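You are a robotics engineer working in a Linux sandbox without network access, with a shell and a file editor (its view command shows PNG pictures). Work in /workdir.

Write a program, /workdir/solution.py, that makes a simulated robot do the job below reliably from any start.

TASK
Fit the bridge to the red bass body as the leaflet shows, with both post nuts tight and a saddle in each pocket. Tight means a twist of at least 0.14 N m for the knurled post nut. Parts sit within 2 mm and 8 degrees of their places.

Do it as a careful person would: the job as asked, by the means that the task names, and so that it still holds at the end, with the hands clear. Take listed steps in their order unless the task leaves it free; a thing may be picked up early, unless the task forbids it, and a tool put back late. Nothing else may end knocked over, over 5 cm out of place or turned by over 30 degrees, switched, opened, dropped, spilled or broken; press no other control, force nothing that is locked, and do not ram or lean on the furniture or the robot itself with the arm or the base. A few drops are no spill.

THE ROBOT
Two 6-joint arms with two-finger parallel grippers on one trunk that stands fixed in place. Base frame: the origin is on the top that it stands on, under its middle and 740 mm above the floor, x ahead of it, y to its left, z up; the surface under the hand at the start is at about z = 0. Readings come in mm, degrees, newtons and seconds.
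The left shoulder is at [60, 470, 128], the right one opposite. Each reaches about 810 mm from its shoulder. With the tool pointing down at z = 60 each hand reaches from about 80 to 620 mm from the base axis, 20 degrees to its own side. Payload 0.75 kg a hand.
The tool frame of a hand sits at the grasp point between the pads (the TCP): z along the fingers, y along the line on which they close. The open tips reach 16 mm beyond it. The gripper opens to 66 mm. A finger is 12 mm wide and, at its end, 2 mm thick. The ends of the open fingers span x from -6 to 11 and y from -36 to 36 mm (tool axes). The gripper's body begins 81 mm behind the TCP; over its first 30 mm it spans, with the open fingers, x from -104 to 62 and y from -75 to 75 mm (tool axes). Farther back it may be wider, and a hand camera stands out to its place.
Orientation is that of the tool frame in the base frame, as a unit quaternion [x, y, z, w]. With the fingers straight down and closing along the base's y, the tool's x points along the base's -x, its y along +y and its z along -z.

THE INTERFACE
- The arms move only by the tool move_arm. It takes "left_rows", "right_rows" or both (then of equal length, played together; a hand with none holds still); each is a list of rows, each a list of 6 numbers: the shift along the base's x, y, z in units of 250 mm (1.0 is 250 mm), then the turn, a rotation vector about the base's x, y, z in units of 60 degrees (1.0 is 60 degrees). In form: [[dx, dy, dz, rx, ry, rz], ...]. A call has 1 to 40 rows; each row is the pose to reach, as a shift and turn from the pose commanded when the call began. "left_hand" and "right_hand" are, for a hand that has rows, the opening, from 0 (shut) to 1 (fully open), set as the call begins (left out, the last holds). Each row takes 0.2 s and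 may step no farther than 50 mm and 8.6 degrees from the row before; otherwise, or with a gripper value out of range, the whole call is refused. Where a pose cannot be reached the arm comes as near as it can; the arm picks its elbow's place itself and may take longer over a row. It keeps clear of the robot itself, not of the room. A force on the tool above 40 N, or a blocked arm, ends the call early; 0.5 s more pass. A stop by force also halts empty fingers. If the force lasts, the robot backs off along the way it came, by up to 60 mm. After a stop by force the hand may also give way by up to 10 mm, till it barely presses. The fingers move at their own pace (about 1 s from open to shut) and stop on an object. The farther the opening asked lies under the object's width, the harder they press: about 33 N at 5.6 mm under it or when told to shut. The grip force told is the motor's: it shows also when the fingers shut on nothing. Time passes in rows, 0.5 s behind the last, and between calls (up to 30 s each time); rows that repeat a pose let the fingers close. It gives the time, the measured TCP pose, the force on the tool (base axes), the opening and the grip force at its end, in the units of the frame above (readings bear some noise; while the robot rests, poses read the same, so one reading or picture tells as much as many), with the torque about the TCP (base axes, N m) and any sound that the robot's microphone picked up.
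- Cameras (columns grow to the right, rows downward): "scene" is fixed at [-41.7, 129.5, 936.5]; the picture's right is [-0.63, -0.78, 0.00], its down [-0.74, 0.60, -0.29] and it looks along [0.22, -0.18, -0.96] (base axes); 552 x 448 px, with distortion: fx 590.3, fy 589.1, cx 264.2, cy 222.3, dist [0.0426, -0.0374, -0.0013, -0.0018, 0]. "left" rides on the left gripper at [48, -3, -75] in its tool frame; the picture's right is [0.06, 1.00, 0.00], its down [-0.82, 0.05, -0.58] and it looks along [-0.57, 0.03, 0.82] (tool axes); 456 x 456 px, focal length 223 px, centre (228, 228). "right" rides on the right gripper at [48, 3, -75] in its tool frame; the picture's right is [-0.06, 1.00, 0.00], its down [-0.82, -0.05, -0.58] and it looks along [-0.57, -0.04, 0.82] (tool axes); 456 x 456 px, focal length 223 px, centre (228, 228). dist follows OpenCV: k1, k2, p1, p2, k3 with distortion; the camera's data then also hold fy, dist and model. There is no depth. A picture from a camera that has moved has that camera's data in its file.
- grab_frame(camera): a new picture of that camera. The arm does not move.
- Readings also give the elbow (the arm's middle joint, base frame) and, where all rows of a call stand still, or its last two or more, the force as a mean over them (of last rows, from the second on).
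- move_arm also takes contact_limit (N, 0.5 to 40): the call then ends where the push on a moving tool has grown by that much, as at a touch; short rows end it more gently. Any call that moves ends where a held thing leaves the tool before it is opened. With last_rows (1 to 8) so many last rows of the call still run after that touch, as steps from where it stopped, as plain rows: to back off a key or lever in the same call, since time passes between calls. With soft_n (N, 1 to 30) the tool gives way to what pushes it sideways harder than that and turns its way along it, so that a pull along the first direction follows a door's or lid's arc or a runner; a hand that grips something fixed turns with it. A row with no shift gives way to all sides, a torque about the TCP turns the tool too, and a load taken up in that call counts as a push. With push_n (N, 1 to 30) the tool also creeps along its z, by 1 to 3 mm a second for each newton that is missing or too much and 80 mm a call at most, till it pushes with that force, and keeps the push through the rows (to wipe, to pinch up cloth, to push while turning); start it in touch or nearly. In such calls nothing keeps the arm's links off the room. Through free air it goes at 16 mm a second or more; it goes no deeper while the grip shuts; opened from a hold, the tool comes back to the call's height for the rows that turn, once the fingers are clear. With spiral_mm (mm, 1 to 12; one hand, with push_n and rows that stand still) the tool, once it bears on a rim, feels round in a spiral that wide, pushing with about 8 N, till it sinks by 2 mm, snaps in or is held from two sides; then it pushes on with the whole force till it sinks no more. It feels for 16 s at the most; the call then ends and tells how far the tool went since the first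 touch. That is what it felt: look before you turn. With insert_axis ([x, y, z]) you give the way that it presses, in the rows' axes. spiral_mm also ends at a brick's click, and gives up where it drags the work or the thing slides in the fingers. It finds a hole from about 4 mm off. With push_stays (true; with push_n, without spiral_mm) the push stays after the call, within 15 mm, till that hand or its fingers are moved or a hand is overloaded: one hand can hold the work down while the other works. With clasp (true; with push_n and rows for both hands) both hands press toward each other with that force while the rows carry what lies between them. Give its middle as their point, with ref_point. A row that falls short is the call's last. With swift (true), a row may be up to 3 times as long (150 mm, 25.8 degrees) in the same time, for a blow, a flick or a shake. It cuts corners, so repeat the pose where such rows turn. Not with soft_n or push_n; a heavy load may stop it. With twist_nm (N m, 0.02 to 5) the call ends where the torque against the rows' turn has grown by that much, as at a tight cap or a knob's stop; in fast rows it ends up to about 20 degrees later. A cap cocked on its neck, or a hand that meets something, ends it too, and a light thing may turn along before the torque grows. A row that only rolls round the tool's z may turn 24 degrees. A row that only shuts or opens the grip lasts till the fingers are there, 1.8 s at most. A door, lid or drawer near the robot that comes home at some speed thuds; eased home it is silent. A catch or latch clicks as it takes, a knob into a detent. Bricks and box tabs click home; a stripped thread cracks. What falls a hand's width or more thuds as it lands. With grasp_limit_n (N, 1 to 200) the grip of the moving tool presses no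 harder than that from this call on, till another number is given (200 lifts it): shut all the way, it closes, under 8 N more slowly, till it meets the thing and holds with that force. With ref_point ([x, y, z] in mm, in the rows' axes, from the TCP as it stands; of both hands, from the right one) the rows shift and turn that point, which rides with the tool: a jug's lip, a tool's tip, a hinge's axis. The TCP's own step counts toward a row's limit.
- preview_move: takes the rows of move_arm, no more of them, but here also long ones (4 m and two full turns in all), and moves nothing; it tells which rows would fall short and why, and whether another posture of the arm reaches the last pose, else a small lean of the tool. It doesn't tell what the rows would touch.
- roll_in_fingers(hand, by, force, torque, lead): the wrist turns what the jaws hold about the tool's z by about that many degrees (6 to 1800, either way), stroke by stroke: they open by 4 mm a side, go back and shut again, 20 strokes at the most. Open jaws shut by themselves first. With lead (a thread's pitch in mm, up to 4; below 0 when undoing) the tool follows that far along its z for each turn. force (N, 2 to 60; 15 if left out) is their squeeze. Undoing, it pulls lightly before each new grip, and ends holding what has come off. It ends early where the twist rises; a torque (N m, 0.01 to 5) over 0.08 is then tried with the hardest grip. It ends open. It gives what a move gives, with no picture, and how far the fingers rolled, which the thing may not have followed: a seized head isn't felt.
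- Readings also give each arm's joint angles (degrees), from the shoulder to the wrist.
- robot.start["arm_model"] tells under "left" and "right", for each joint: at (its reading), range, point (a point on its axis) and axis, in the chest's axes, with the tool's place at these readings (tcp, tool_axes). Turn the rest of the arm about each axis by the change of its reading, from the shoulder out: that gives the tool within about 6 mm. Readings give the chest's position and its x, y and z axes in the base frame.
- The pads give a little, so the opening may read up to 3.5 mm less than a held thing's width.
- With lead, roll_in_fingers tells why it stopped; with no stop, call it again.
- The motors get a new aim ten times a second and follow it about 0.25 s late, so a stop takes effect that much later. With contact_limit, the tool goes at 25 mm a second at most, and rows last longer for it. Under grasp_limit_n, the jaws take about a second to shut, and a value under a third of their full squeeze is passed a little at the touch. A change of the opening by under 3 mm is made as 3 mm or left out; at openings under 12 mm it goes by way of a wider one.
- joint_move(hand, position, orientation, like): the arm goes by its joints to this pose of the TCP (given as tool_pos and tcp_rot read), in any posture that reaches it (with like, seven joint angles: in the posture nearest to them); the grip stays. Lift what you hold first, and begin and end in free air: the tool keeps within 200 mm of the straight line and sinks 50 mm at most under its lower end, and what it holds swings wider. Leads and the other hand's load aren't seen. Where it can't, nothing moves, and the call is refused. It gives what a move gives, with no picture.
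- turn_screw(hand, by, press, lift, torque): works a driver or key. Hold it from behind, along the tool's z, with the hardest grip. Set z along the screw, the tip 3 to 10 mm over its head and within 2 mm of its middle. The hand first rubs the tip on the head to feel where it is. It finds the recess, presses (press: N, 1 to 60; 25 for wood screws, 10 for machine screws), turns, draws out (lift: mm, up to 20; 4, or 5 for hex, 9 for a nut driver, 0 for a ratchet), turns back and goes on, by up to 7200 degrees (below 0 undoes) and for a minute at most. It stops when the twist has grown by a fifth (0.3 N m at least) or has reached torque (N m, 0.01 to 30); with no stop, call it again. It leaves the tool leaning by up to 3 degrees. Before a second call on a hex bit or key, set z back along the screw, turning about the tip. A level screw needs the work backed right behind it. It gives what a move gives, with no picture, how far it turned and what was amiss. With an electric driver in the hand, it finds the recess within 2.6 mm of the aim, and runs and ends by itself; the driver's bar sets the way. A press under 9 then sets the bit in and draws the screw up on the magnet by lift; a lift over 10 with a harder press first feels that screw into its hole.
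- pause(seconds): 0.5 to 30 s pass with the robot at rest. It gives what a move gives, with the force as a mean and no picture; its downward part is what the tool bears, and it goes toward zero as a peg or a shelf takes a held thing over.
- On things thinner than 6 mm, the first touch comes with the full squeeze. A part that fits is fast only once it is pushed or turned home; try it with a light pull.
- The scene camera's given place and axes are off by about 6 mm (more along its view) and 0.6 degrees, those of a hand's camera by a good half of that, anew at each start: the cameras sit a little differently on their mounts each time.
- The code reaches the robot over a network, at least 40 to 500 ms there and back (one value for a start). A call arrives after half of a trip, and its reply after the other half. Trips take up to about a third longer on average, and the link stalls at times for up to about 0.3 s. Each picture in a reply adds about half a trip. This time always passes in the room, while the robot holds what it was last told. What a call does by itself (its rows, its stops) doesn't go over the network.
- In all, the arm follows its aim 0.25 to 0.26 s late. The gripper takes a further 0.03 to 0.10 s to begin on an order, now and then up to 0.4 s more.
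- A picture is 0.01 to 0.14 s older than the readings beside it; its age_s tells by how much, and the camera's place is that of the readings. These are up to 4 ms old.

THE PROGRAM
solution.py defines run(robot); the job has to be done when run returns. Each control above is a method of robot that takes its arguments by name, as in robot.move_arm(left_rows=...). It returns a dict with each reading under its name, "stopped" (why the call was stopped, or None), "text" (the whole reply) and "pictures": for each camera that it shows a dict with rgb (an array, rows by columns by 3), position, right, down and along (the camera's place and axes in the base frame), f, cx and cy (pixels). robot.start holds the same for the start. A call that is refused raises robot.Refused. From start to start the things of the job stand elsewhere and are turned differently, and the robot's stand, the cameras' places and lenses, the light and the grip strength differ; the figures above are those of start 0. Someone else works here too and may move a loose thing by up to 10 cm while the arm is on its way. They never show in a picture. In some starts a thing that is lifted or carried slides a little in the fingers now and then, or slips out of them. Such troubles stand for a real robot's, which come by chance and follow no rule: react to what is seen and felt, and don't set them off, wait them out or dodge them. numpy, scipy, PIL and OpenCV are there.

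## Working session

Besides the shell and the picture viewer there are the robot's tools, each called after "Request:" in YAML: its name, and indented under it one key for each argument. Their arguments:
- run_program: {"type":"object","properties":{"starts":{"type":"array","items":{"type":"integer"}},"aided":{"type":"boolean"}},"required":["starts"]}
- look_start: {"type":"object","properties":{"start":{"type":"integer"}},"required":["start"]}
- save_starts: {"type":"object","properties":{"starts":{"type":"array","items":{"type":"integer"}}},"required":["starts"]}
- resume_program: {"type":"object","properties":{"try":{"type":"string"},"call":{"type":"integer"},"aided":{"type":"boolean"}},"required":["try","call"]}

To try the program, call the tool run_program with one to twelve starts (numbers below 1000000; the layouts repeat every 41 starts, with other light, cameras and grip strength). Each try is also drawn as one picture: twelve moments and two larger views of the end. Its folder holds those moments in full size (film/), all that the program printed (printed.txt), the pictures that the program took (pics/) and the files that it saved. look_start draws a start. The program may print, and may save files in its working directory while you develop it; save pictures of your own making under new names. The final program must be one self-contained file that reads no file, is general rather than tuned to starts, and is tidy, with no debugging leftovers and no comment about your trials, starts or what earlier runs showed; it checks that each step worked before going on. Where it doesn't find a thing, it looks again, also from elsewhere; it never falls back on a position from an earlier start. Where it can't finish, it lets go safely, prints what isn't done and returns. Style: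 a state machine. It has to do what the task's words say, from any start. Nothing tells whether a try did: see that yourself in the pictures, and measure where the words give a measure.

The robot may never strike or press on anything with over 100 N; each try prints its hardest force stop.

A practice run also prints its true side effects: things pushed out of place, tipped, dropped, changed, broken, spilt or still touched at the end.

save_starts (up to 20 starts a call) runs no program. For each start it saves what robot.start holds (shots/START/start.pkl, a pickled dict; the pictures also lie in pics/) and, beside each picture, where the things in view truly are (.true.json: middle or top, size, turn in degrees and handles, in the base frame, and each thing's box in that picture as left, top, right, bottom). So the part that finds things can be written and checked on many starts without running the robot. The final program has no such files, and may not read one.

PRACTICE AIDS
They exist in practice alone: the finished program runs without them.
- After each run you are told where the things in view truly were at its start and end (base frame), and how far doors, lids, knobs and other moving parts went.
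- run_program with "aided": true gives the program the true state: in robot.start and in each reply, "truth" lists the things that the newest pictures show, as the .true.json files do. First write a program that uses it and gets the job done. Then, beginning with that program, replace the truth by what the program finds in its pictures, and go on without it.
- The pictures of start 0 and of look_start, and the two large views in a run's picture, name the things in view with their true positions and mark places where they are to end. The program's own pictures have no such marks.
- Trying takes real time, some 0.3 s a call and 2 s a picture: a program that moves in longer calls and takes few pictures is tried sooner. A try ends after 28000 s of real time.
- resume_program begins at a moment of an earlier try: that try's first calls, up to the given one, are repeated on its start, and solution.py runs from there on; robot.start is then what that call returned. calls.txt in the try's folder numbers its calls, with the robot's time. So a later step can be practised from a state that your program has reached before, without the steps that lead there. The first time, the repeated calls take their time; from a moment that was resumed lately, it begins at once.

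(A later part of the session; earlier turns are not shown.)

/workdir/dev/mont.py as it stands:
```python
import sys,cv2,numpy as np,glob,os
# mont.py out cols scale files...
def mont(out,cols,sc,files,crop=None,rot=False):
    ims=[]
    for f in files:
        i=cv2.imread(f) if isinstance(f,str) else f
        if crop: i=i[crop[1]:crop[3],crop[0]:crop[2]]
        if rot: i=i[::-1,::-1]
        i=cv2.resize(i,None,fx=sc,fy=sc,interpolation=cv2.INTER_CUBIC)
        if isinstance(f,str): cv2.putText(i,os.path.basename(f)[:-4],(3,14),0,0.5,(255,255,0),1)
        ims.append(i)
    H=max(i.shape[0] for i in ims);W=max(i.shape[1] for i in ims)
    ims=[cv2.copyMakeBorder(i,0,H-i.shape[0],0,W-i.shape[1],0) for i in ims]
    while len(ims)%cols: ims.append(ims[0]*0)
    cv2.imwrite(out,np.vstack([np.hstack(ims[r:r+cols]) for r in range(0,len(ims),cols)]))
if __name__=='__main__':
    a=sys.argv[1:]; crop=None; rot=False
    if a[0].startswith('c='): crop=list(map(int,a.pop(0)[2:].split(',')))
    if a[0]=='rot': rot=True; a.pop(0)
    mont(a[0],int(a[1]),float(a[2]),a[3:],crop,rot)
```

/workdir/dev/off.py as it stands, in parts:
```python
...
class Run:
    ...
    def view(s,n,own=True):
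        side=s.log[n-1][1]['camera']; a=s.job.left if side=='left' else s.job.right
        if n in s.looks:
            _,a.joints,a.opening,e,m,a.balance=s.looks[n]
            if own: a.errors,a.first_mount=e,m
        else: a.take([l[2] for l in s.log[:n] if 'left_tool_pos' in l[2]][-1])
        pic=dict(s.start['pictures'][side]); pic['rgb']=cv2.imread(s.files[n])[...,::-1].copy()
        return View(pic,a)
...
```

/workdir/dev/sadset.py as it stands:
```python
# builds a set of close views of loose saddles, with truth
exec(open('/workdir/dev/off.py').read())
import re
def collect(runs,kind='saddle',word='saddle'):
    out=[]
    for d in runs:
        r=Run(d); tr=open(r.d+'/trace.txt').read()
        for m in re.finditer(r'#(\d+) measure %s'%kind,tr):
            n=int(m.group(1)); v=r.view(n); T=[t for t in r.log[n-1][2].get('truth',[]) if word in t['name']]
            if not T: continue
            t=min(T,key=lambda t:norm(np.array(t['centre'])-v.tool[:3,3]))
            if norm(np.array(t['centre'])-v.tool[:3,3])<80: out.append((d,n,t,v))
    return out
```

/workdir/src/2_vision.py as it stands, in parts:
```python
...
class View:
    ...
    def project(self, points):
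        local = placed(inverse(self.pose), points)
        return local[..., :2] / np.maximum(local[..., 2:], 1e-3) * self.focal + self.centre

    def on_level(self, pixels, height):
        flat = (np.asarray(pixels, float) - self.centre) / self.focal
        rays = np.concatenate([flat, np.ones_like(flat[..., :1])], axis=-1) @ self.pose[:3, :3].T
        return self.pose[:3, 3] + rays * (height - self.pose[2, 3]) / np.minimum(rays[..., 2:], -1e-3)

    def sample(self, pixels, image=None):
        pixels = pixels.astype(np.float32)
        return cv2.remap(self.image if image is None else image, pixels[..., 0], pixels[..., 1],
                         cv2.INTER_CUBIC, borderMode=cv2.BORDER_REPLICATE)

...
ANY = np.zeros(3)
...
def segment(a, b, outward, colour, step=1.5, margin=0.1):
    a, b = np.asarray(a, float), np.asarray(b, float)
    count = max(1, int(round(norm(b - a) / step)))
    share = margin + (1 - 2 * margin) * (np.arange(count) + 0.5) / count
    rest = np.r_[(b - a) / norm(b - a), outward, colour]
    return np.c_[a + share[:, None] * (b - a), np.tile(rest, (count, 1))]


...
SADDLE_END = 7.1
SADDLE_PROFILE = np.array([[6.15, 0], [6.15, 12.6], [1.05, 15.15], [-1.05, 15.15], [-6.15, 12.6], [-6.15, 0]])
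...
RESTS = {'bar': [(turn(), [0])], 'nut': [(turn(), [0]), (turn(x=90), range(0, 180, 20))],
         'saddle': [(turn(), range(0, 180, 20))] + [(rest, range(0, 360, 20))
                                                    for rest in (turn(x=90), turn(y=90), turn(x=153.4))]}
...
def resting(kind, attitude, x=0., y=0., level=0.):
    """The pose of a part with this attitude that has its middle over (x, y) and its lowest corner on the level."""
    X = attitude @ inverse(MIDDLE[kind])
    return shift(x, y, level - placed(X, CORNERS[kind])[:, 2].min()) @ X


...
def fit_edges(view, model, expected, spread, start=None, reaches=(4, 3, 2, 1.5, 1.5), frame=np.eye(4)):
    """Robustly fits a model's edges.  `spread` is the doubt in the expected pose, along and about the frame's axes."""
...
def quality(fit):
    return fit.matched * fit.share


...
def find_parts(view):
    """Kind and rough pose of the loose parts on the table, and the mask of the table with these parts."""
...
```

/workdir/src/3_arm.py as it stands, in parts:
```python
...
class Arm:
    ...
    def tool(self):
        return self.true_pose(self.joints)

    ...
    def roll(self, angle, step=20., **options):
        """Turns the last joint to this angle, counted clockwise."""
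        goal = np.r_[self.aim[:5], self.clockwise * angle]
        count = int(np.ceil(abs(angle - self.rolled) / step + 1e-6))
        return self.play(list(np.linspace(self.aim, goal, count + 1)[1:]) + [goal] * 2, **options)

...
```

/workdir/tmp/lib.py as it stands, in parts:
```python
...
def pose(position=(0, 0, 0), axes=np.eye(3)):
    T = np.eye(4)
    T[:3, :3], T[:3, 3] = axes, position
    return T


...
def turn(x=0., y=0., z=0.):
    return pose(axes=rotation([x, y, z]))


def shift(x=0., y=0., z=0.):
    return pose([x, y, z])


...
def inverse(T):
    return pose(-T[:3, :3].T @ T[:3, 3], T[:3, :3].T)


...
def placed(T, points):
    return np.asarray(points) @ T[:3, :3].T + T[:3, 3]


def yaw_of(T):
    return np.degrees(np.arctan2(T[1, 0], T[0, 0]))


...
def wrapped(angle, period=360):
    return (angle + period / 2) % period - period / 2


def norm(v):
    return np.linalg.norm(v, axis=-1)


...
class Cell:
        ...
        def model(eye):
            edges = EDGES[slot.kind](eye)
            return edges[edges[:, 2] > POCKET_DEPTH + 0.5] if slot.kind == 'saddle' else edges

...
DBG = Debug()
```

View /workdir/tmp/m.png

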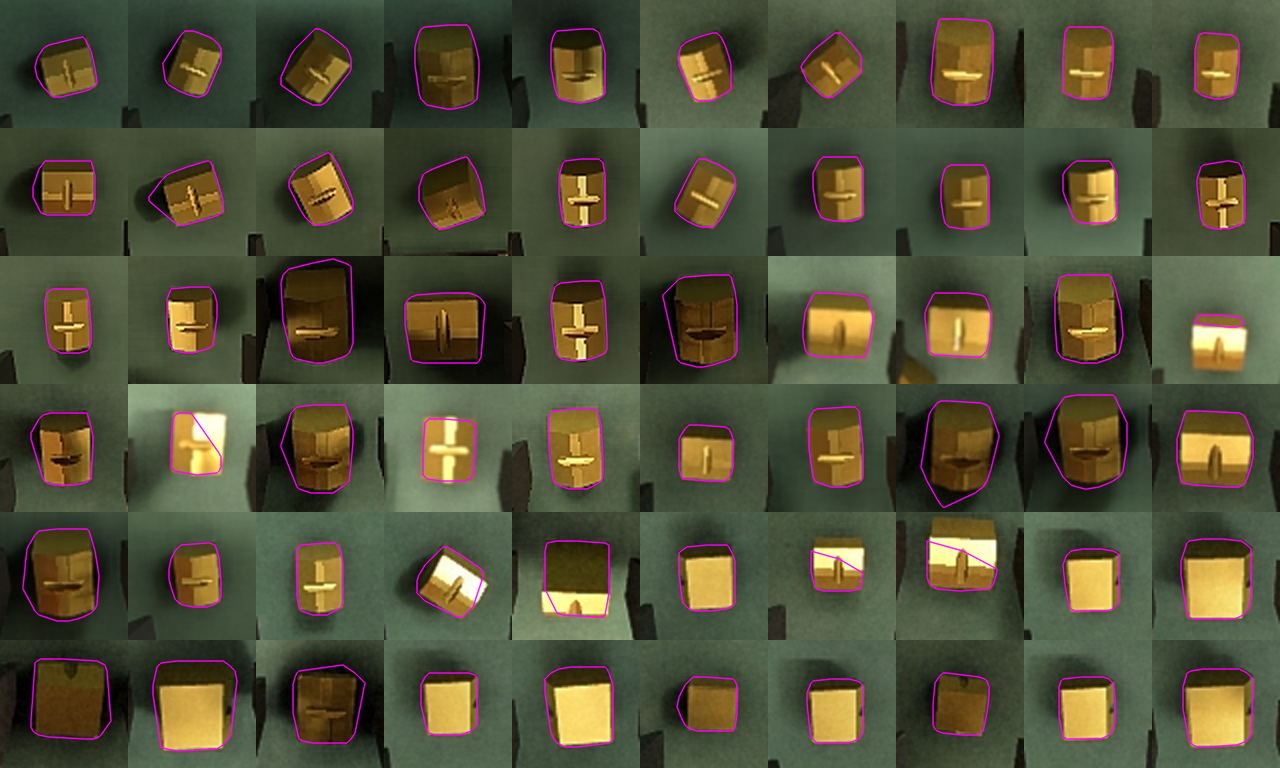

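```bash
cd /workdir && cat > tmp/s2.py <<'EOF'
exec(open('/workdir/dev/sadset.py').read())
DBG.quiet=True
S=collect(['024_start0','024_start9','024_start34']+['025_start%d'%s for s in (17,34,23,4,7,28)])
S=[s for s in S if s[3].tool[2,3]>45]
print(len(S), Counter((t['tilt']) for d,n,t,v in S))
import functools
def saddle_edges(eye):
    edges, following = [], np.roll(SADDLE_PROFILE, -1, axis=0)
    seen = ((eye[1:] - SADDLE_PROFILE) * (following - SADDLE_PROFILE)[:, ::-1] * [1, -1]).sum(axis=1) > 0
    for i, (a, b) in enumerate(zip(SADDLE_PROFILE, following)):
        edges += [segment([end, *a], [end, *b], [end, 0, 0], ANY, 1, 0.12) for end in (SADDLE_END, -SADDLE_END)
                  if seen[i] or eye[0] / end > 1]
        if seen[i] != seen[i - 1] or (i not in (2, 3) and seen[i]):
            edges.append(segment([SADDLE_END, *a], [-SADDLE_END, *a], [0, 0, 1], ANY, 1.2, 0.08))
        if i in (1,3) and seen[i] and GROOVE:
            s=1 if i==1 else -1
            edges += [segment([x*1.1,0.3*s,15.15],[x*0.8,3.4*s,13.9],[x,0,0],ANY,GROOVE,0) for x in (1,-1)]
    return np.vstack(edges)
def slide_edges(view, model, X, reach=7):
    """(score, pose) for the shift within the table's plane at which most edge points of the model meet edges"""
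    edges = model(placed(inverse(X), view.pose[:3, 3]))
    points = placed(X, edges[:, :3]); pixels = view.project(points)
    along = view.project(points + 0.2 * edges[:, 3:6] @ X[:3, :3].T) - pixels
    normal = np.c_[along[:, 1], -along[:, 0]] / (norm(along)[:, None] + 1e-9)
    shifts = np.mgrid[-reach:reach+1, -reach:reach+1].reshape(2, -1).T
    at = pixels + shifts[:, None]
    fall = norm(view.sample(at - .5*normal) - view.sample(at + .5*normal))/1.7
    score = (fall/(fall+CAP)).mean(axis=1)
    middle = points.mean(axis=0)
    return score.max(), shift(*view.on_level(view.project(middle)+shifts[score.argmax()], middle[2]) - middle) @ X
def hyp(v,p,rest,yaws,spread):
    c=sorted((slide_edges(v,saddle_edges,resting('saddle',turn(z=y)@rest,p[0],p[1],0)) for y in yaws),key=lambda e:-e[0])
    return max((fit_edges(v,saddle_edges,X,spread,reaches=(2.5,2,1.5,1.5)) for _,X in c[:4]),key=quality)
rng=np.random.default_rng(0)
GROOVE=float(sys.argv[1]); CAP=float(sys.argv[2])
R=[];t0=time.time()
for d,n,t,v in S:
    found=[X for k,X in find_parts(v)[0] if k=='saddle' and norm(X[:2,3]-t['centre'][:2])<15]
    p=found[0][:2,3] if found else np.array(t['centre'][:2])-[2,0]
    F=[hyp(v,p,rest,range(0,360 if i else 180,15),[3,3,1.2,.5,.5,10]) for i,(rest,_) in enumerate(RESTS['saddle'])]
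    tr=0 if t['tilt']==0 else 1
    print(d[2:],n,tr,len(found),' '.join('%.2f/%3d'%(f.share,f.matched) for f in F), 'dyaw %.0f'%wrapped(yaw_of(F[0].pose)-t['yaw']-90,180) if tr==0 else '', 'WRONG' if np.argmax([f.share for f in F])!=tr else '', 'wrongq' if np.argmax([quality(f) for f in F])!=tr else '')
print((time.time()-t0)/len(S))
EOF
python3 tmp/s2.py 0.8 8 > tmp/a.txt & python3 tmp/s2.py 0 8 > tmp/b.txt; wait; grep -c WRONG tmp/a.txt tmp/b.txt; grep -c wrongq tmp/a.txt tmp/b.txt; cat tmp/a.txt | cut -c1-100 | awk 'NR<2||/5_start7/||/rong|RONG/||NR%4==0'; tail -1 tmp/a.txt
```

```text
tmp/a.txt:34
tmp/b.txt:17
tmp/a.txt:9
tmp/b.txt:11
113 Counter({0: 82, 90: 31})
4_start0 262 0 1 0.91/ 96 0.50/ 57 0.91/ 80 0.52/ 59 dyaw 0 WRONG 
4_start0 285 0 1 0.83/109 0.55/ 64 0.77/ 87 0.58/ 65 dyaw 0  
4_start0 287 0 1 0.90/ 95 0.55/ 65 0.91/ 80 0.49/ 42 dyaw 0 WRONG 
4_start0 311 0 1 0.92/ 98 0.63/ 87 0.94/ 83 0.57/ 49 dyaw 0 WRONG 
4_start0 344 0 1 0.73/ 96 0.68/ 95 0.58/ 65 0.59/ 67 dyaw 0  
4_start9 301 0 1 0.79/104 0.50/ 58 0.80/ 90 0.54/ 61 dyaw 0 WRONG 
4_start9 325 0 1 0.81/104 0.61/ 84 0.84/ 93 0.57/ 62 dyaw -1 WRONG 
4_start9 327 0 1 0.90/ 95 0.57/ 65 0.90/ 79 0.49/ 55 dyaw 0 WRONG 
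4_start9 356 0 1 0.86/ 91 0.97/115 0.63/ 72 0.76/ 65 dyaw -0 WRONG wrongq
4_start9 358 0 1 0.95/125 0.64/ 89 0.95/ 84 0.68/ 77 dyaw 0 WRONG 
4_start9 384 0 1 0.89/116 0.58/ 81 0.71/ 80 0.61/ 69 dyaw 1  
4_start9 386 0 1 0.91/ 96 0.56/ 64 0.91/ 80 0.57/ 49 dyaw 1 WRONG 
4_start34 346 0 1 0.89/116 0.74/103 0.65/ 74 0.74/ 84 dyaw -1  
4_start34 348 0 1 0.92/ 97 0.51/ 59 0.92/ 81 0.52/ 59 dyaw -1 WRONG 
4_start34 369 0 1 0.76/100 0.60/ 84 0.82/ 93 0.63/ 71 dyaw 0 WRONG wrongq
4_start34 371 0 1 0.92/ 97 0.61/ 70 0.95/ 84 0.59/ 51 dyaw -0 WRONG 
4_start34 392 0 1 0.92/120 0.87/ 98 0.64/ 72 0.81/ 92 dyaw 0  
4_start34 395 0 1 0.79/ 84 0.58/ 69 0.62/ 71 0.81/ 70 dyaw 0 WRONG 
5_start17 364 0 1 0.92/ 97 0.58/ 67 0.93/ 82 0.54/ 61 dyaw 2 WRONG 
5_start17 384 0 1 0.91/ 96 0.57/ 65 0.91/ 80 0.55/ 62 dyaw 1 WRONG 
5_start17 429 0 1 0.82/108 0.62/ 86 0.76/ 86 0.60/ 68 dyaw 1  
5_start17 431 0 1 0.92/ 98 0.70/ 80 0.93/ 82 0.64/ 55 dyaw 2 WRONG 
5_start34 385 0 1 0.88/115 0.68/ 95 0.67/ 78 0.78/ 88 dyaw -0  
5_start34 387 0 1 0.90/ 95 0.54/ 62 0.91/ 80 0.52/ 59 dyaw -1 WRONG 
5_start34 411 0 1 0.90/ 95 0.60/ 69 0.95/ 84 0.56/ 48 dyaw -0 WRONG 
5_start34 437 0 1 0.89/117 0.82/ 93 0.66/ 75 0.68/ 77 dyaw -0  
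5_start34 440 0 1 0.75/ 79 0.52/ 61 0.66/ 59 0.79/ 68 dyaw -0 WRONG 
5_start34 482 0 1 0.90/ 95 0.57/ 66 0.93/ 82 0.58/ 66 dyaw -0 WRONG 
5_start23 295 0 1 0.79/103 0.68/ 94 0.59/ 67 0.58/ 66 dyaw 1  
5_start23 352 0 1 0.92/ 97 0.53/ 73 0.92/ 81 0.60/ 68 dyaw -0 WRONG 
5_start23 383 0 1 0.82/ 87 0.82/ 97 0.63/ 73 0.74/ 64 dyaw -0 WRONG wrongq
5_start23 401 0 1 0.88/ 93 0.63/ 74 0.91/ 80 0.66/ 75 dyaw 0 WRONG 
5_start23 426 0 1 0.75/ 80 0.56/ 64 0.68/ 72 0.65/ 74 dyaw -1  
5_start23 444 0 1 0.88/ 93 0.63/ 73 0.93/ 82 0.66/ 75 dyaw -1 WRONG 
5_start23 473 0 0 0.96/ 65 0.57/ 47 0.69/ 61 0.76/ 65 dyaw -1  
5_start23 494 0 1 0.92/ 98 0.57/ 66 0.97/ 85 0.57/ 64 dyaw -0 WRONG 
5_start4 356 0 1 0.86/ 91 0.86/101 0.56/ 64 0.71/ 61 dyaw 1  wrongq
5_start4 373 0 1 0.95/125 0.55/ 76 0.93/105 0.68/ 77 dyaw -0  
5_start4 394 0 1 0.94/123 0.61/ 70 0.95/107 0.63/ 71 dyaw 1 WRONG 
5_start4 410 0 1 0.89/117 0.71/ 99 0.94/106 0.78/ 88 dyaw 0 WRONG 
5_start4 435 0 1 0.87/114 0.65/ 91 0.89/101 0.72/ 81 dyaw -0 WRONG 
5_start4 437 0 1 0.93/ 99 0.90/106 0.57/ 66 0.80/ 69 dyaw -0  wrongq
5_start4 457 0 1 0.95/124 0.66/ 92 0.95/107 0.76/ 86 dyaw 1 WRONG 
5_start4 478 0 1 0.91/ 96 0.89/105 0.57/ 66 0.74/ 64 dyaw -0  wrongq
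5_start7 337 0 1 0.89/117 0.64/ 89 0.75/ 85 0.69/ 78 dyaw 0  
5_start7 339 0 1 0.93/ 99 0.62/ 71 0.94/ 83 0.59/ 51 dyaw 0 WRONG 
5_start7 363 0 1 0.85/111 0.61/ 85 0.70/ 79 0.71/ 80 dyaw 0  
5_start7 366 0 1 0.85/ 90 0.87/ 75 0.57/ 66 0.73/ 86 dyaw 1 WRONG 
5_start7 394 1 1 0.72/ 76 0.87/103 0.53/ 61 0.70/ 60   
5_start7 411 1 1 0.59/ 63 0.83/ 96 0.67/ 59 0.72/ 62   
5_start7 424 0 1 0.78/102 0.65/ 76 0.82/ 93 0.70/ 79 dyaw 0 WRONG 
5_start7 426 0 1 0.95/101 0.84/ 99 0.72/ 83 0.84/ 72 dyaw -0  
5_start7 451 1 1 0.73/ 77 0.78/ 90 0.76/ 67 0.76/ 65   
5_start7 462 1 1 0.61/ 65 0.77/ 89 0.59/ 63 0.72/ 62   
5_start7 474 1 1 0.58/ 61 0.80/ 92 0.58/ 62 0.74/ 64   
5_start7 487 1 1 0.70/ 74 0.90/ 77 0.67/ 77 0.73/ 63   
5_start7 507 1 1 0.63/ 67 0.90/103 0.62/ 66 0.77/ 66   
5_start7 518 0 1 0.85/ 58 0.70/ 57 0.81/ 42 0.80/ 69 dyaw 0  wrongq
5_start7 540 0 1 0.93/ 99 0.65/ 75 0.93/ 82 0.64/ 72 dyaw 0  
5_start7 566 1 1 0.65/ 69 0.83/ 96 0.68/ 60 0.74/ 64   
5_start7 578 1 1 0.63/ 67 0.86/ 99 0.60/ 69 0.72/ 62   
5_start7 591 1 1 0.84/ 89 0.75/ 89 0.65/ 75 0.73/ 63  WRONG wrongq
5_start7 594 1 1 0.82/ 87 0.95/112 0.67/ 77 0.72/ 62   
5_start7 597 1 1 0.80/ 85 0.91/107 0.64/ 74 0.73/ 63   
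5_start7 600 1 1 0.77/ 82 0.91/107 0.65/ 75 0.78/ 67   
5_start7 603 1 1 0.85/ 90 0.92/109 0.74/ 85 0.73/ 63   
5_start7 606 1 1 0.80/ 85 0.90/106 0.69/ 79 0.74/ 64   
5_start7 612 1 1 0.65/ 69 0.83/ 95 0.65/ 57 0.66/ 57   
5_start7 629 1 1 0.79/ 84 0.86/101 0.70/ 97 0.70/ 60   
5_start7 650 1 1 0.57/ 60 0.85/ 98 0.62/ 55 0.76/ 65   
5_start7 653 1 1 0.56/ 74 0.87/100 0.76/ 67 0.70/ 60   
5_start7 656 1 1 0.89/116 0.91/ 96 0.68/ 95 0.80/111   wrongq
5_start7 658 1 1 0.64/ 68 0.89/102 0.63/ 67 0.76/ 65   
5_start7 672 1 1 0.57/ 60 0.83/ 95 0.62/ 66 0.78/ 67   
5_start7 684 1 1 0.61/ 65 0.84/ 97 0.63/ 67 0.76/ 65   
5_start7 696 1 1 0.69/ 73 0.79/ 91 0.69/ 61 0.66/ 57   
5_start7 712 1 1 0.75/ 80 0.85/100 0.66/ 76 0.74/ 64   
5_start7 731 1 1 0.62/ 66 0.86/ 99 0.67/ 59 0.73/ 63   
5_start7 743 1 1 0.61/ 65 0.83/ 96 0.58/ 61 0.72/ 62   
5_start7 755 1 1 0.53/ 56 0.89/102 0.50/ 70 0.73/ 63   
5_start7 767 1 1 0.76/ 81 0.81/ 96 0.67/ 77 0.67/ 76   
5_start7 788 1 1 0.54/ 57 0.81/ 93 0.62/ 66 0.69/ 59   
5_start7 800 1 1 0.64/ 68 0.84/ 97 0.65/ 57 0.74/ 64   
5_start28 488 0 1 0.93/ 99 0.62/ 71 0.93/ 82 0.59/ 67 dyaw 1  
5_start28 534 0 1 0.91/ 96 0.56/ 64 0.91/ 80 0.64/ 55 dyaw 0 WRONG 
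5_start28 557 0 1 0.95/101 0.64/ 74 0.94/ 83 0.60/ 68 dyaw -0  
0.7478228480415007
```

```bash
cd /workdir && python3 - <<'EOF'
import numpy as np
for f in 'ab':
    R=[l.split() for l in open('/workdir/tmp/%s.txt'%f).read().replace('/ ','/').split('\n')[1:-2]]
    for tr in (0,1):
        A=np.array([[float(x.split('/')[0]) for x in r[4:8]] for r in R if int(r[2])==tr])
        print(f,tr,'true',np.percentile(A[:,tr],[0,5,25,50]).round(2),'others',[np.percentile(A[:,i],[25,50,90]).round(2).tolist() for i in range(4) if i!=tr])
EOF
grep -c dyaw tmp/b.txt; grep -oE "dyaw -?[0-9]+" tmp/b.txt | sort | uniq -c
for s in 17 28 34 23; do echo "=== $s"; grep -nE -B7 -A6 "Setback" runs/025_start$s/trace.txt | grep -v " land " | cut -c1-210; done
```

```text
a 0 true [0.73 0.78 0.85 0.9 ] others [[0.56, 0.61, 0.84], [0.68, 0.82, 0.94], [0.57, 0.64, 0.79]]
a 1 true [0.75 0.78 0.83 0.85] others [[0.61, 0.65, 0.82], [0.62, 0.65, 0.7], [0.72, 0.73, 0.77]]
b 0 true [0.74 0.81 0.88 0.96] others [[0.6, 0.64, 0.81], [0.69, 0.82, 0.94], [0.57, 0.64, 0.79]]
b 1 true [0.74 0.79 0.82 0.85] others [[0.71, 0.76, 0.95], [0.66, 0.68, 0.73], [0.72, 0.73, 0.77]]
82
     22 dyaw -0
     11 dyaw -1
     27 dyaw 0
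     20 dyaw 1
      2 dyaw 2
=== 17
171-#172 site 113 0.84 [-0.62  5.77 -0.33  1.14  0.21  0.26]
172-#172 fitted nut 13 0.59 [-0.17  0.25 -0.29 -0.01 -0.01  0.  ] ('TRUE', [380.0, -285.0, 62.0], 139.0, 0)
173-#172 centre [-13.26  16.65   3.    -2.08  -2.92   0.05]
174-#174 site 109 0.81 [ 1.08  1.62 -0.43  1.21  0.18 -0.17]
175-#174 fitted nut 15 0.58 [-0.19  0.19 -0.14 -0.01 -0.01  0.  ] ('TRUE', [381.0, -284.0, 62.0], 139.0, 0)
176-#174 centre [-13.35  15.95   3.51  -1.32  -1.89   0.02]
177-   #175 move_arm {} stopped: stopped in row 5 (right hand): the force on the tool passed its limit at 40 N (the readings are from after the stop); the commanded pose is now the measured one | 
178:Setback: the right arm: stopped in row 5 (right hand): the force on the tool passed its limit at 40 N (the readings are from after the stop); the commanded pose is now the measured one
179-#175 == recover 1
180-#177 == choose 1
181-#177 == screw 1
182-#180 site 60 0.73 [ 2.49  0.62  0.73  0.26 -0.14  0.17]
183-#180 fitted nut 46 0.62 [-0.22  0.2  -0.29 -0.01 -0.01 -0.  ] ('TRUE', [382.0, -282.0, 62.0], 139.0, 0)
184-#180 centre [ 3.68 -0.28 16.13  0.43  2.23  0.01]
--
224-#217 measure nut 54 0.74 [ 102.19 -271.78   -1.31    0.05   -0.09    0.  ] 
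225-#217 plan nut right 9.3 False [ 106.41 -269.35   15.96   -1.57    5.86   29.97]
226-#217 == grasp 2
227-#219 measure nut 42 0.58 [ 102.28 -271.76   -1.78    0.03   -0.1     0.  ] 
230-#222 measure nut 23 0.32 [ 102.38 -271.94   -0.73    0.05   -0.06    0.  ] 
231:Setback: the nut is not where it was
232-#222 == recover 2
233-#224 == retrace 2
234-#227 == choose 2
235-#227 == approach 2
236-#227 plan nut right 2.5 True [ 101.84 -271.51   16.39    0.     -0.    150.  ]
237-#229 measure nut 68 0.93 [ 101.84 -271.3    -1.22    0.06    0.02   -0.  ] 
=== 28
3-#9 fingers right 104 0.95 [-2.85  1.18 -0.62]
4-#9 fingers right 103 0.94 [-2.88  1.17 -0.49]
5-#9 fingers right 110 1.0 [-2.9   1.17 -0.39]
6-#18 fingers left 98 0.89 [-1.97  0.44 -0.09]
7-#18 fingers left 105 0.95 [-1.88  0.52  0.71]
8-#18 fingers left 107 0.97 [-1.91  0.53  0.87]
9-#18 fingers left 96 0.87 [-1.87  0.55  0.87]
10:Setback: the body is not in sight
11-#18 == recover 
12-#18 == survey 
13-#27 fingers right 99 0.9 [ 0.04  0.03 -0.11]
14-#27 fingers right 108 0.98 [ 0.03  0.01 -0.19]
15-#27 fingers right 104 0.95 [-0.01 -0.02 -0.05]
16-#27 fingers right 109 0.99 [-0.01  0.    0.07]
--
244-#229 centre [-1.24 -0.44 -0.27 -0.96  1.14 -0.01]
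245-   #231 move_arm {'twist_nm': 0.1} stopped: stopped in row 2 (left hand): the torque grew by the amount asked; the commanded pose is now the measured one | 
246-#232 == tighten 1
247-#234 site 76 0.67 [ 4.   -4.38  2.71  0.24  0.21  0.35]
248-#234 fitted nut 53 0.72 [-0.18 -0.27 -0.83  0.01 -0.01  0.  ] ('TRUE', [426.0, 18.0, 62.0], -98.0, 0)
249-#234 centre [-8.9   0.12 -1.48  0.69 -5.19 -0.02]
250-#236 site 29 0.29 [-4.24  5.14 -4.12 -0.21  0.09 -0.09]
251:Setback: the body is not where it was
252-#236 == recover 1
253-#238 == survey 1
254-#247 fingers right 108 0.98 [-0.05  0.02 -0.06]
255-#247 fingers right 110 1.0 [-0.09  0.05  0.08]
256-#247 fingers right 106 0.96 [-0.08 -0.02  0.12]
257-#247 fingers right 110 1.0 [-0.07  0.    0.13]
--
546-#512 == choose 3
547-#512 == approach 4
548-#512 plan saddle left 0.0 True [223.47 207.23  20.7    0.     0.     0.  ]
549-#514 measure saddle 71 0.99 [221.82 207.44  -1.35  -0.12  -0.17 -15.52] 
550-#514 plan saddle left 0.1 True [224.21 206.79  19.35   0.     0.   -15.52]
551-#516 new saddle [209.12 123.15   0.  ]
552-#516 measure saddle 4 0.04 [221.04 205.97  -1.35  -0.11  -0.17 -11.99] 
553:Setback: the saddle is not where it was
554-#516 == recover 4
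555-#518 == retrace 4
556-#522 fallen saddle [(0.88, 75), (0.71, 63), (0.79, 62), (0.82, 59)]
557-#522 fallen saddle [(0.86, 99), (0.55, 66), (0.8, 81), (0.6, 61)]
558-#522 fallen saddle [(0.52, 60), (0.4, 46), (0.6, 69), (0.57, 58)]
559-#522 fallen saddle [(0.44, 36), (0.53, 46), (0.54, 36), (0.63, 39)]
=== 34
456-#425 measure saddle 88 0.98 [342.39  35.6   -0.08  -0.06   0.01  21.76] 
457-#425 grasp off [-0.2  -1.6  -4.03  0.12  0.23  0.2 ]
461-#429 measure saddle 88 0.98 [342.53  35.58  -0.39  -0.11   0.13  21.75] 
462-#429 grasp off [ 1.05  0.13 -3.8   0.23  0.24 -0.13]
463:Setback: the fingers do not get round the saddle
464-#429 == recover 5
465-#431 == retrace 5
466-#434 == choose 5
467-#434 == approach 5
468-#434 plan saddle right 11.1 False [515.64 -53.27  21.13   0.   -18.     0.  ]
469-#437 measure saddle 108 0.94 [516.71 -52.21  -1.46  -0.34  -0.01 109.99] 
=== 23
169-#169 measure nut 42 0.57 [148.43 143.62  -1.37   0.08  -0.04  -0.  ] 
170-#169 grasp off [-1.05  0.    0.9   0.14 -0.06 -0.05]
174-#173 measure nut 39 0.53 [148.64 143.68  -1.21   0.08   0.04  -0.  ] 
175:Setback: the nut is not where it was
176-#173 == recover 2
177-#175 == retrace 2
178-#177 == choose 2
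179-#177 == approach 2
180-#177 plan nut left 10.1 False [148.42 143.11  16.11  -0.    -0.   -90.  ]
181-#179 measure nut 64 0.86 [147.46 143.05  -1.44  -0.    -0.03   0.  ] 
--
318-#306 == set_down 3
319-#306 spot 1.5 [260.  40. 120.]
320-#308 in hand 35 0.9 change [-0.24  0.05  0.64  0.18  0.25 -0.27] at [ 1.89  0.14 23.39] width 12.8
321-#312 == approach 3
322-#312 plan saddle right 0.5 True [260.98  37.03  20.7    0.     0.   -59.72]
323-#315 new saddle [350.21  71.48   0.  ]
324-#315 measure saddle 0 0.0 [260.19  39.96  -0.02  -0.     0.   118.97] 
325:Setback: the saddle is not where it was
326-#315 == recover 3
327-#317 == retrace 3
328-#323 fallen saddle [(0.46, 38), (0.48, 36), (0.53, 42), (0.53, 34)]
329-#323 rummage saddle 42 0.53 [ 355.97   69.28    6.03 -117.56   18.54  117.14]
330-#325 fallen saddle [(0.95, 71), (0.65, 45), (0.78, 57), (0.72, 47)]
331-#325 fallen saddle [(0.38, 25), (0.39, 31), (0.38, 33), (0.41, 30)]
```

```bash
cd /workdir && sed -n '128,176p' runs/025_start17/trace.txt | grep -v " tight " | cut -c1-170; echo; sed -n '196,250p' runs/025_start28/trace.txt | grep -v " tight " | cut -c1-170
```

```text
#131 == tighten 1
#133 site 98 0.8 [-0.85  0.7   0.2   1.12  0.22 -0.02]
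#133 fitted nut 38 0.51 [-0.12  0.42 -0.45 -0.01 -0.   -0.  ] ('TRUE', [379.0, -290.0, 62.0], 141.0, 0)
#133 centre [-3.14 -1.74  0.95 -0.76 -0.85  0.01]
#135 site 94 0.82 [-0.02  0.15  0.06  1.08  0.26 -0.1 ]
#135 fitted nut 44 0.6 [-0.12  0.5  -0.38 -0.01 -0.01 -0.  ] ('TRUE', [379.0, -290.0, 62.0], 141.0, 0)
#135 centre [-0.31  0.32 -0.35  0.4  -0.13 -0.  ]
#159 == screw 1
#161 site 56 0.8 [ 1.13 -0.94  0.45 -0.    0.19 -0.02]
#161 fitted nut 30 0.41 [-0.09  0.43  0.49 -0.01 -0.   -0.  ] ('TRUE', [379.0, -290.0, 62.0], 139.0, 0)
#161 centre [-1.36 -1.23 -0.45 -0.45  1.81 -0.01]
#163 site 53 0.76 [0.2  0.11 0.49 0.03 0.08 0.1 ]
#163 fitted nut 35 0.47 [-0.03  0.36  2.01 -0.01  0.01 -0.  ] ('TRUE', [379.0, -290.0, 62.0], 139.0, 0)
#163 centre [-1.31 -0.58 -0.05  0.91  2.03  0.02]
#165 site 52 0.73 [ 0.    0.04  0.64  0.02  0.2  -0.05]
#165 fitted nut 27 0.36 [-0.01  0.25  2.66 -0.01  0.   -0.  ] ('TRUE', [379.0, -290.0, 62.0], 139.0, 0)
#165 centre [ 0.86  0.1  -1.99  0.62  1.43  0.01]
#167 site 54 0.77 [-0.23  0.02  0.52  0.02  0.17  0.03]
#167 fitted nut 29 0.39 [-0.02  0.42  2.63 -0.01  0.   -0.  ] ('TRUE', [379.0, -290.0, 62.0], 139.0, 0)
#167 centre [-0.29 -0.04  0.41  0.26  0.63  0.  ]
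   #169 move_arm {'twist_nm': 0.1} stopped: stopped in row 3 (right hand): the torque grew by the amount asked; the commanded pose is now the measured one | 
#170 == tighten 1
#172 site 113 0.84 [-0.62  5.77 -0.33  1.14  0.21  0.26]
#172 fitted nut 13 0.59 [-0.17  0.25 -0.29 -0.01 -0.01  0.  ] ('TRUE', [380.0, -285.0, 62.0], 139.0, 0)
#172 centre [-13.26  16.65   3.    -2.08  -2.92   0.05]
#174 site 109 0.81 [ 1.08  1.62 -0.43  1.21  0.18 -0.17]
#174 fitted nut 15 0.58 [-0.19  0.19 -0.14 -0.01 -0.01  0.  ] ('TRUE', [381.0, -284.0, 62.0], 139.0, 0)
#174 centre [-13.35  15.95   3.51  -1.32  -1.89   0.02]

#186 fitted nut 45 0.61 [-0.26  0.22 -0.21 -0.01 -0.01  0.  ] ('TRUE', [426.0, 18.0, 62.0], -96.0, 0)
#186 centre [-0.37  0.17 -2.39  2.15  1.07  0.  ]
#188 site 87 0.86 [-2.61  3.08  0.59  0.6   0.27  0.13]
#188 fitted nut 51 0.69 [-0.27  0.11  1.87  0.   -0.    0.  ] ('TRUE', [426.0, 18.0, 62.0], -96.0, 0)
#188 centre [ 0.75  0.03  3.3   0.17  0.66 -0.  ]
#190 site 92 0.84 [-0.28  0.22  0.27  0.66  0.22  0.01]
#190 fitted nut 59 0.8 [-0.02  0.32 -0.53 -0.02  0.    0.  ] ('TRUE', [426.0, 18.0, 62.0], -96.0, 0)
#190 centre [-0.57 -2.66 -2.3   0.52  0.45  0.  ]
#192 site 99 0.85 [-0.33  0.17  0.6   0.62  0.29 -0.06]
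#192 fitted nut 43 0.58 [-0.04  0.36 -0.78 -0.01 -0.    0.  ] ('TRUE', [426.0, 18.0, 62.0], -96.0, 0)
#192 centre [ 0.85 -1.18 -2.68  0.37  0.33  0.  ]
   #195 move_arm {'twist_nm': 0.1} stopped: stopped in row 4 (left hand): the torque grew by the amount asked; the commanded pose is now the measured one | 
#196 == tighten 1
#198 site 90 0.74 [ 0.34  0.69  1.48  0.52  0.07 -0.04]
#198 fitted nut 64 0.86 [ 0.18 -0.09 -1.25  0.    0.    0.  ] ('TRUE', [426.0, 18.0, 62.0], -97.0, 0)
#198 centre [-2.14  1.87  8.33 -1.05  0.04 -0.  ]
#200 site 88 0.76 [ 0.43 -0.95  1.94  0.45  0.15  0.06]
#200 fitted nut 61 0.82 [ 0.08 -0.13 -1.34  0.   -0.   -0.  ] ('TRUE', [426.0, 18.0, 62.0], -97.0, 0)
#200 centre [ 0.07 -0.72  1.41 -1.12 -1.25  0.01]
#223 == screw 1
#225 site 59 0.84 [ 3.08 -3.86  1.59  0.2   0.23 -0.43]
#225 fitted nut 65 0.88 [-0.12  0.21 -0.29 -0.01 -0.    0.  ] ('TRUE', [426.0, 18.0, 62.0], -98.0, 0)
#225 centre [ 2.46  1.37 -0.06 -1.14  3.35 -0.04]
#227 site 57 0.75 [-1.32  1.96  0.58 -0.02  0.17  0.13]
#227 fitted nut 61 0.85 [-0.24  0.05 -0.56 -0.   -0.01  0.  ] ('TRUE', [426.0, 18.0, 62.0], -98.0, 0)
#227 centre [-3.54  2.19  1.45 -1.95  1.17 -0.02]
#229 site 68 0.85 [-1.84  1.57  0.2  -0.05  0.15  0.15]
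#229 fitted nut 68 0.92 [-0.13  0.11 -0.46  0.    0.    0.  ] ('TRUE', [426.0, 18.0, 62.0], -98.0, 0)
#229 centre [-1.24 -0.44 -0.27 -0.96  1.14 -0.01]
   #231 move_arm {'twist_nm': 0.1} stopped: stopped in row 2 (left hand): the torque grew by the amount asked; the commanded pose is now the measured one | 
#232 == tighten 1
#234 site 76 0.67 [ 4.   -4.38  2.71  0.24  0.21  0.35]
#234 fitted nut 53 0.72 [-0.18 -0.27 -0.83  0.01 -0.01  0.  ] ('TRUE', [426.0, 18.0, 62.0], -98.0, 0)
#234 centre [-8.9   0.12 -1.48  0.69 -5.19 -0.02]
#236 site 29 0.29 [-4.24  5.14 -4.12 -0.21  0.09 -0.09]
```

```bash
cd /workdir && sed -n '436,463p' runs/025_start34/trace.txt | cut -c1-170; grep -E "^#[0-9]+ (fitted saddle|pressed)" runs/025_start4/trace.txt | cut -c1-170; D=runs/025_start; python3 dev/mont.py tmp/m.png 5 0.8 ${D}17/dbg/217_nut.png ${D}17/dbg/219_nut.png ${D}17/dbg/222_nut.png ${D}23/dbg/169_nut.png ${D}23/dbg/173_nut.png  ${D}34/dbg/425_saddle.png ${D}34/dbg/429_saddle.png
```

```text
#407 plan saddle right 1.8 True [341.66  34.99  20.7    0.     0.   180.  ]
#409 measure saddle 111 0.97 [342.61  35.86  -0.33   0.04   0.09  22.02] 
#409 plan saddle right 0.7 True [ 340.3    34.92   20.37   -0.     -0.   -157.98]
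#411 measure saddle 89 0.99 [342.66  35.83   0.06  -0.22   0.17  21.75] 
#411 plan saddle right 0.7 True [ 340.35   34.93   20.76    0.      0.   -158.25]
#411 == grasp 5
#413 measure saddle 90 1.0 [342.51  35.68  -0.71  -0.13  -0.05  21.55] 
#414   land [-0.51  0.92 -1.2   0.13 -0.25  0.18]
#415   land [ 1.09  2.15  8.12  0.91 -0.69 -0.07]
#416   land [ 0.39  1.03  2.77  0.22 -0.12  0.04]
#417 measure saddle 84 0.93 [342.38  35.44  -0.63  -0.03   0.21  22.04] 
#417 grasp off [-0.96  1.02  2.68 -0.16 -0.19 -0.45]
#418   land [-0.42 -0.24 -2.6   0.08 -0.01 -0.07]
#419   land [-0.11 -0.13  0.98  0.19  0.01 -0.2 ]
#420   land [-0.71 -0.74 -3.28 -0.19  0.17  0.04]
#421 measure saddle 89 0.99 [342.2   35.57  -0.43  -0.18   0.08  21.79] 
#421 grasp off [ 0.8  -0.61 -3.48  0.12  0.23  0.28]
#422   land [1.   1.05 4.08 0.19 0.   0.  ]
#423   land [-0.2  -0.96  1.14 -0.12 -0.18 -0.19]
#424   land [ 0.96 -1.38 -3.68 -0.19  0.17  0.16]
#425 measure saddle 88 0.98 [342.39  35.6   -0.08  -0.06   0.01  21.76] 
#425 grasp off [-0.2  -1.6  -4.03  0.12  0.23  0.2 ]
#426   land [-0.31 -1.32 -4.01 -0.3   0.14 -0.03]
#427   land [-0.08  1.12  4.32  0.35 -0.21  0.05]
#428   land [-0.89 -0.31 -4.11 -0.3   0.14 -0.15]
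#429 measure saddle 88 0.98 [342.53  35.58  -0.39  -0.11   0.13  21.75] 
#429 grasp off [ 1.05  0.13 -3.8   0.23  0.24 -0.13]
Setback: the fingers do not get round the saddle
#123 pressed [-0.36 -0.05  4.14 -0.11  0.    0.22]
#276 pressed [-0.21 -0.74  3.7  -0.09  0.02  0.12]
#388 pressed [-0.09 -0.68  0.24  0.25 -0.19  0.07]
#391 fitted saddle 63 0.9 [-0.04 -0.09 -1.09 -0.09  0.12  0.34] ('TRUE', [296.0, -98.0, 60.0], 93.0, 0)
#429 pressed [-0.03  1.38  1.98  0.52 -0.23  0.02]
#432 fitted saddle 56 0.8 [-0.53 -0.1  -1.82 -0.27 -1.15  0.16] ('TRUE', [297.0, -98.0, 60.0], 93.0, 0)
#472 pressed [ 0.35 -0.08  0.9   0.11 -0.02  0.13]
#475 fitted saddle 68 0.97 [-0.04  0.15 -1.03  0.29 -0.04 -0.51] ('TRUE', [276.0, -96.0, 62.0], 93.0, 67)
#510 pressed [ 0.7  -0.22  0.63  0.12 -0.22 -0.14]
#513 fitted saddle 64 0.91 [ 0.1   0.16 -1.22 -0.14 -0.45  0.36] ('TRUE', [239.0, -94.0, 60.0], 93.0, 0)
#515 fitted saddle 69 0.99 [ 0.07  0.02 -1.97 -0.17  0.17  0.02] ('TRUE', [318.0, -93.0, 62.0], 51.0, 0)
#515 fitted saddle 61 0.87 [0.21 0.23 0.77 0.11 0.17 0.03] ('TRUE', [318.0, -93.0, 62.0], 51.0, 0)
#515 fitted saddle 49 0.94 [-0.36 -0.05 -0.21  0.13 -1.    0.04] ('TRUE', [318.0, -93.0, 62.0], 51.0, 0)
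#515 fitted saddle 57 0.81 [-0.15 -0.17  2.2   0.06  0.56  0.27] ('TRUE', [318.0, -93.0, 62.0], 51.0, 0)
#517 fitted saddle 70 1.0 [-0.05  0.    0.25 -0.53 -0.12 -0.71] ('TRUE', [239.0, -94.0, 60.0], 93.0, 0)
```

View /workdir/tmp/m.png

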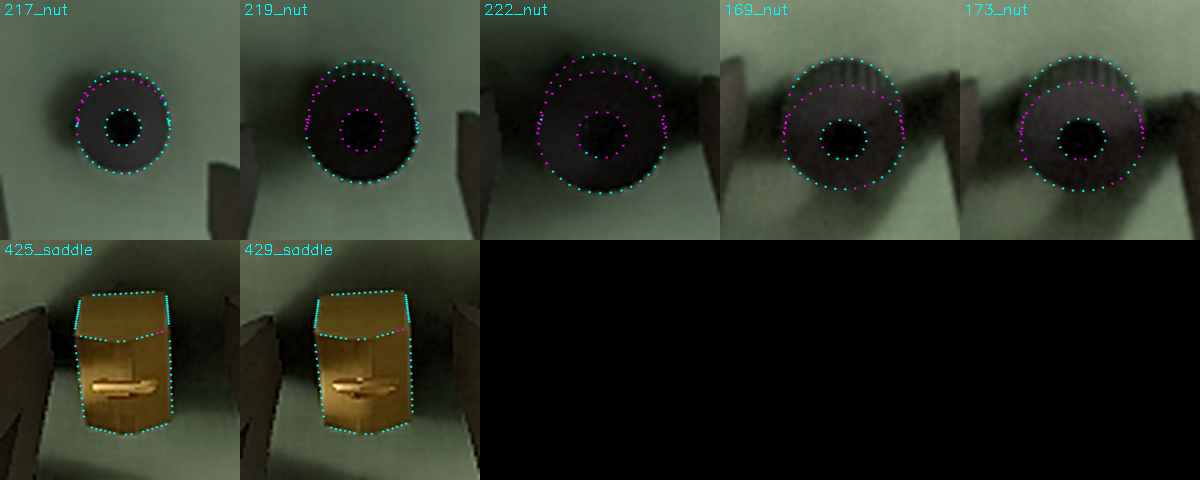

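```bash
cd /workdir && awk '/^#432 == choose/{f=1} f' runs/025_start4/trace.txt | head -42 | cut -c1-190; D=runs/025_start4/dbg; ls $D | awk -F_ '$1>432 && $1<476' | tr '\n' ' '; python3 dev/mont.py tmp/m.png 5 0.8 $(ls $D/* | awk -F'[/_]' '$5>432 && $5<476' | grep -v site) $D/515_fittedsaddle.png
```

```text
#432 == choose 4
#432 == approach 5
#432 plan saddle left 8.3 False [376.33 165.79  20.7    0.     0.     0.  ]
#435 measure saddle 106 0.92 [373.82 165.03  -1.22  -0.58  -0.08  13.17] 
#435 plan saddle left 8.5 False [374.37 162.66  19.48  -0.     0.   -76.83]
#437 measure saddle 90 1.0 [374.14 164.78  -2.4   -1.09  -0.02  13.8 ] 
#437 plan saddle left 8.2 False [374.72 162.49  18.3    0.     0.   -76.2 ]
#437 == grasp 5
#439 measure saddle 89 0.99 [374.41 164.72  -2.71  -1.38   0.03  13.96] 
#440   land [-0.32  1.56 -1.24  0.15 -0.02 -0.02]
#441   land [-0.09  1.   -0.35 -0.07  0.05 -0.09]
#442   land [ 0.43 -0.84  1.1  -0.22 -0.3  -0.24]
#443 measure saddle 90 1.0 [374.4  164.62  -2.77  -1.39   0.09  13.75] 
#443 grasp off [ 0.83 -0.27  1.15  0.24  0.29 -0.03]
#444   land [-0.03  0.67  0.2   0.17 -0.04 -0.01]
#445 measure saddle 89 0.99 [374.46 164.76  -2.69  -1.42   0.02  14.16] 
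#445 grasp off [-0.53 -0.01  0.13  0.08 -0.16 -0.42]
#448 in hand 34 1.0 change [-0.92 -0.    1.61  0.16 -0.91 -0.25] at [ 0.86 -0.   22.44] width 12.9
#448 == set_down 5
#448 spot 1.8 [260.  40.   0.]
#450 in hand 34 1.0 change [-0.23 -0.    0.59 -0.09  0.47  0.08] at [ 0.63 -0.   23.03] width 12.9
#454 == approach 5
#454 plan saddle right 0.3 True [262.52  38.92  20.7   -0.     0.     0.02]
#457 measure saddle 115 1.0 [260.16  38.79  -1.2   -0.15  -0.37  -0.4 ] 
#457 plan saddle right 0.4 True [262.62  38.79  19.5    0.     0.    -0.4 ]
#457 == grasp 5
#459 measure saddle 89 0.99 [260.57  38.46  -1.39  -0.22  -0.46  -0.81] 
#460   land [ 0.45 -0.14  0.74  0.03  0.06 -0.03]
#461 measure saddle 90 1.0 [260.61  38.44  -1.64  -0.24  -0.53  -0.81] 
#461 grasp off [ 0.41  0.11  0.99  0.03 -0.06 -0.03]
#464 in hand 44 0.98 change [-0.36 -0.12  0.56 -0.07  0.33 -0.13] at [ 2.48 -0.12 22.25] width 10.8
#464 == fit_saddle 5
#466 in hand 46 1.0 change [ 0.12  0.09 -0.13 -0.06  0.29  0.2 ] at [ 2.6  -0.04 22.12] width 10.8
#466 site 107 0.89 [ 0.   -0.22  0.08  0.24 -0.23  0.07]
#466 part from place [-0.99  0.04 21.01 -0.19  0.24 -0.12] ('TRUE', [257.0, -95.0, 83.0], -87.0, 0)
#468   land [ 0.41  0.78  1.43  0.28 -0.2  -0.1 ]
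#469   land [-0.76 -1.72 -1.42 -0.3   0.13 -0.11]
#470   land [ 0.02  0.18  1.01 -0.06 -0.09 -0.11]
#471 in hand 40 0.91 change [-0.09 -0.14  0.18  0.06  0.05 -0.08] at [ 2.51 -0.18 22.3 ] width 10.8
#471 site 95 0.87 [ 0.1  -0.18  0.23  0.23 -0.25 -0.02]
#471 part from place [ 0.04  0.15  7.7  -0.12 -0.03  0.01] ('TRUE', [258.0, -95.0, 70.0], -87.0, 1)
#472 pressed [ 0.35 -0.08  0.9   0.11 -0.02  0.13]
435_saddle.png 437_saddle.png 439_saddle.png 443_saddle.png 445_saddle.png 448_held.png 450_held.png 457_saddle.png 459_saddle.png 461_saddle.png 464_held.png 466_held.png 466_site.png 471_held.png 471_site.png 475_fittedsaddle.png 475_site.png 
```

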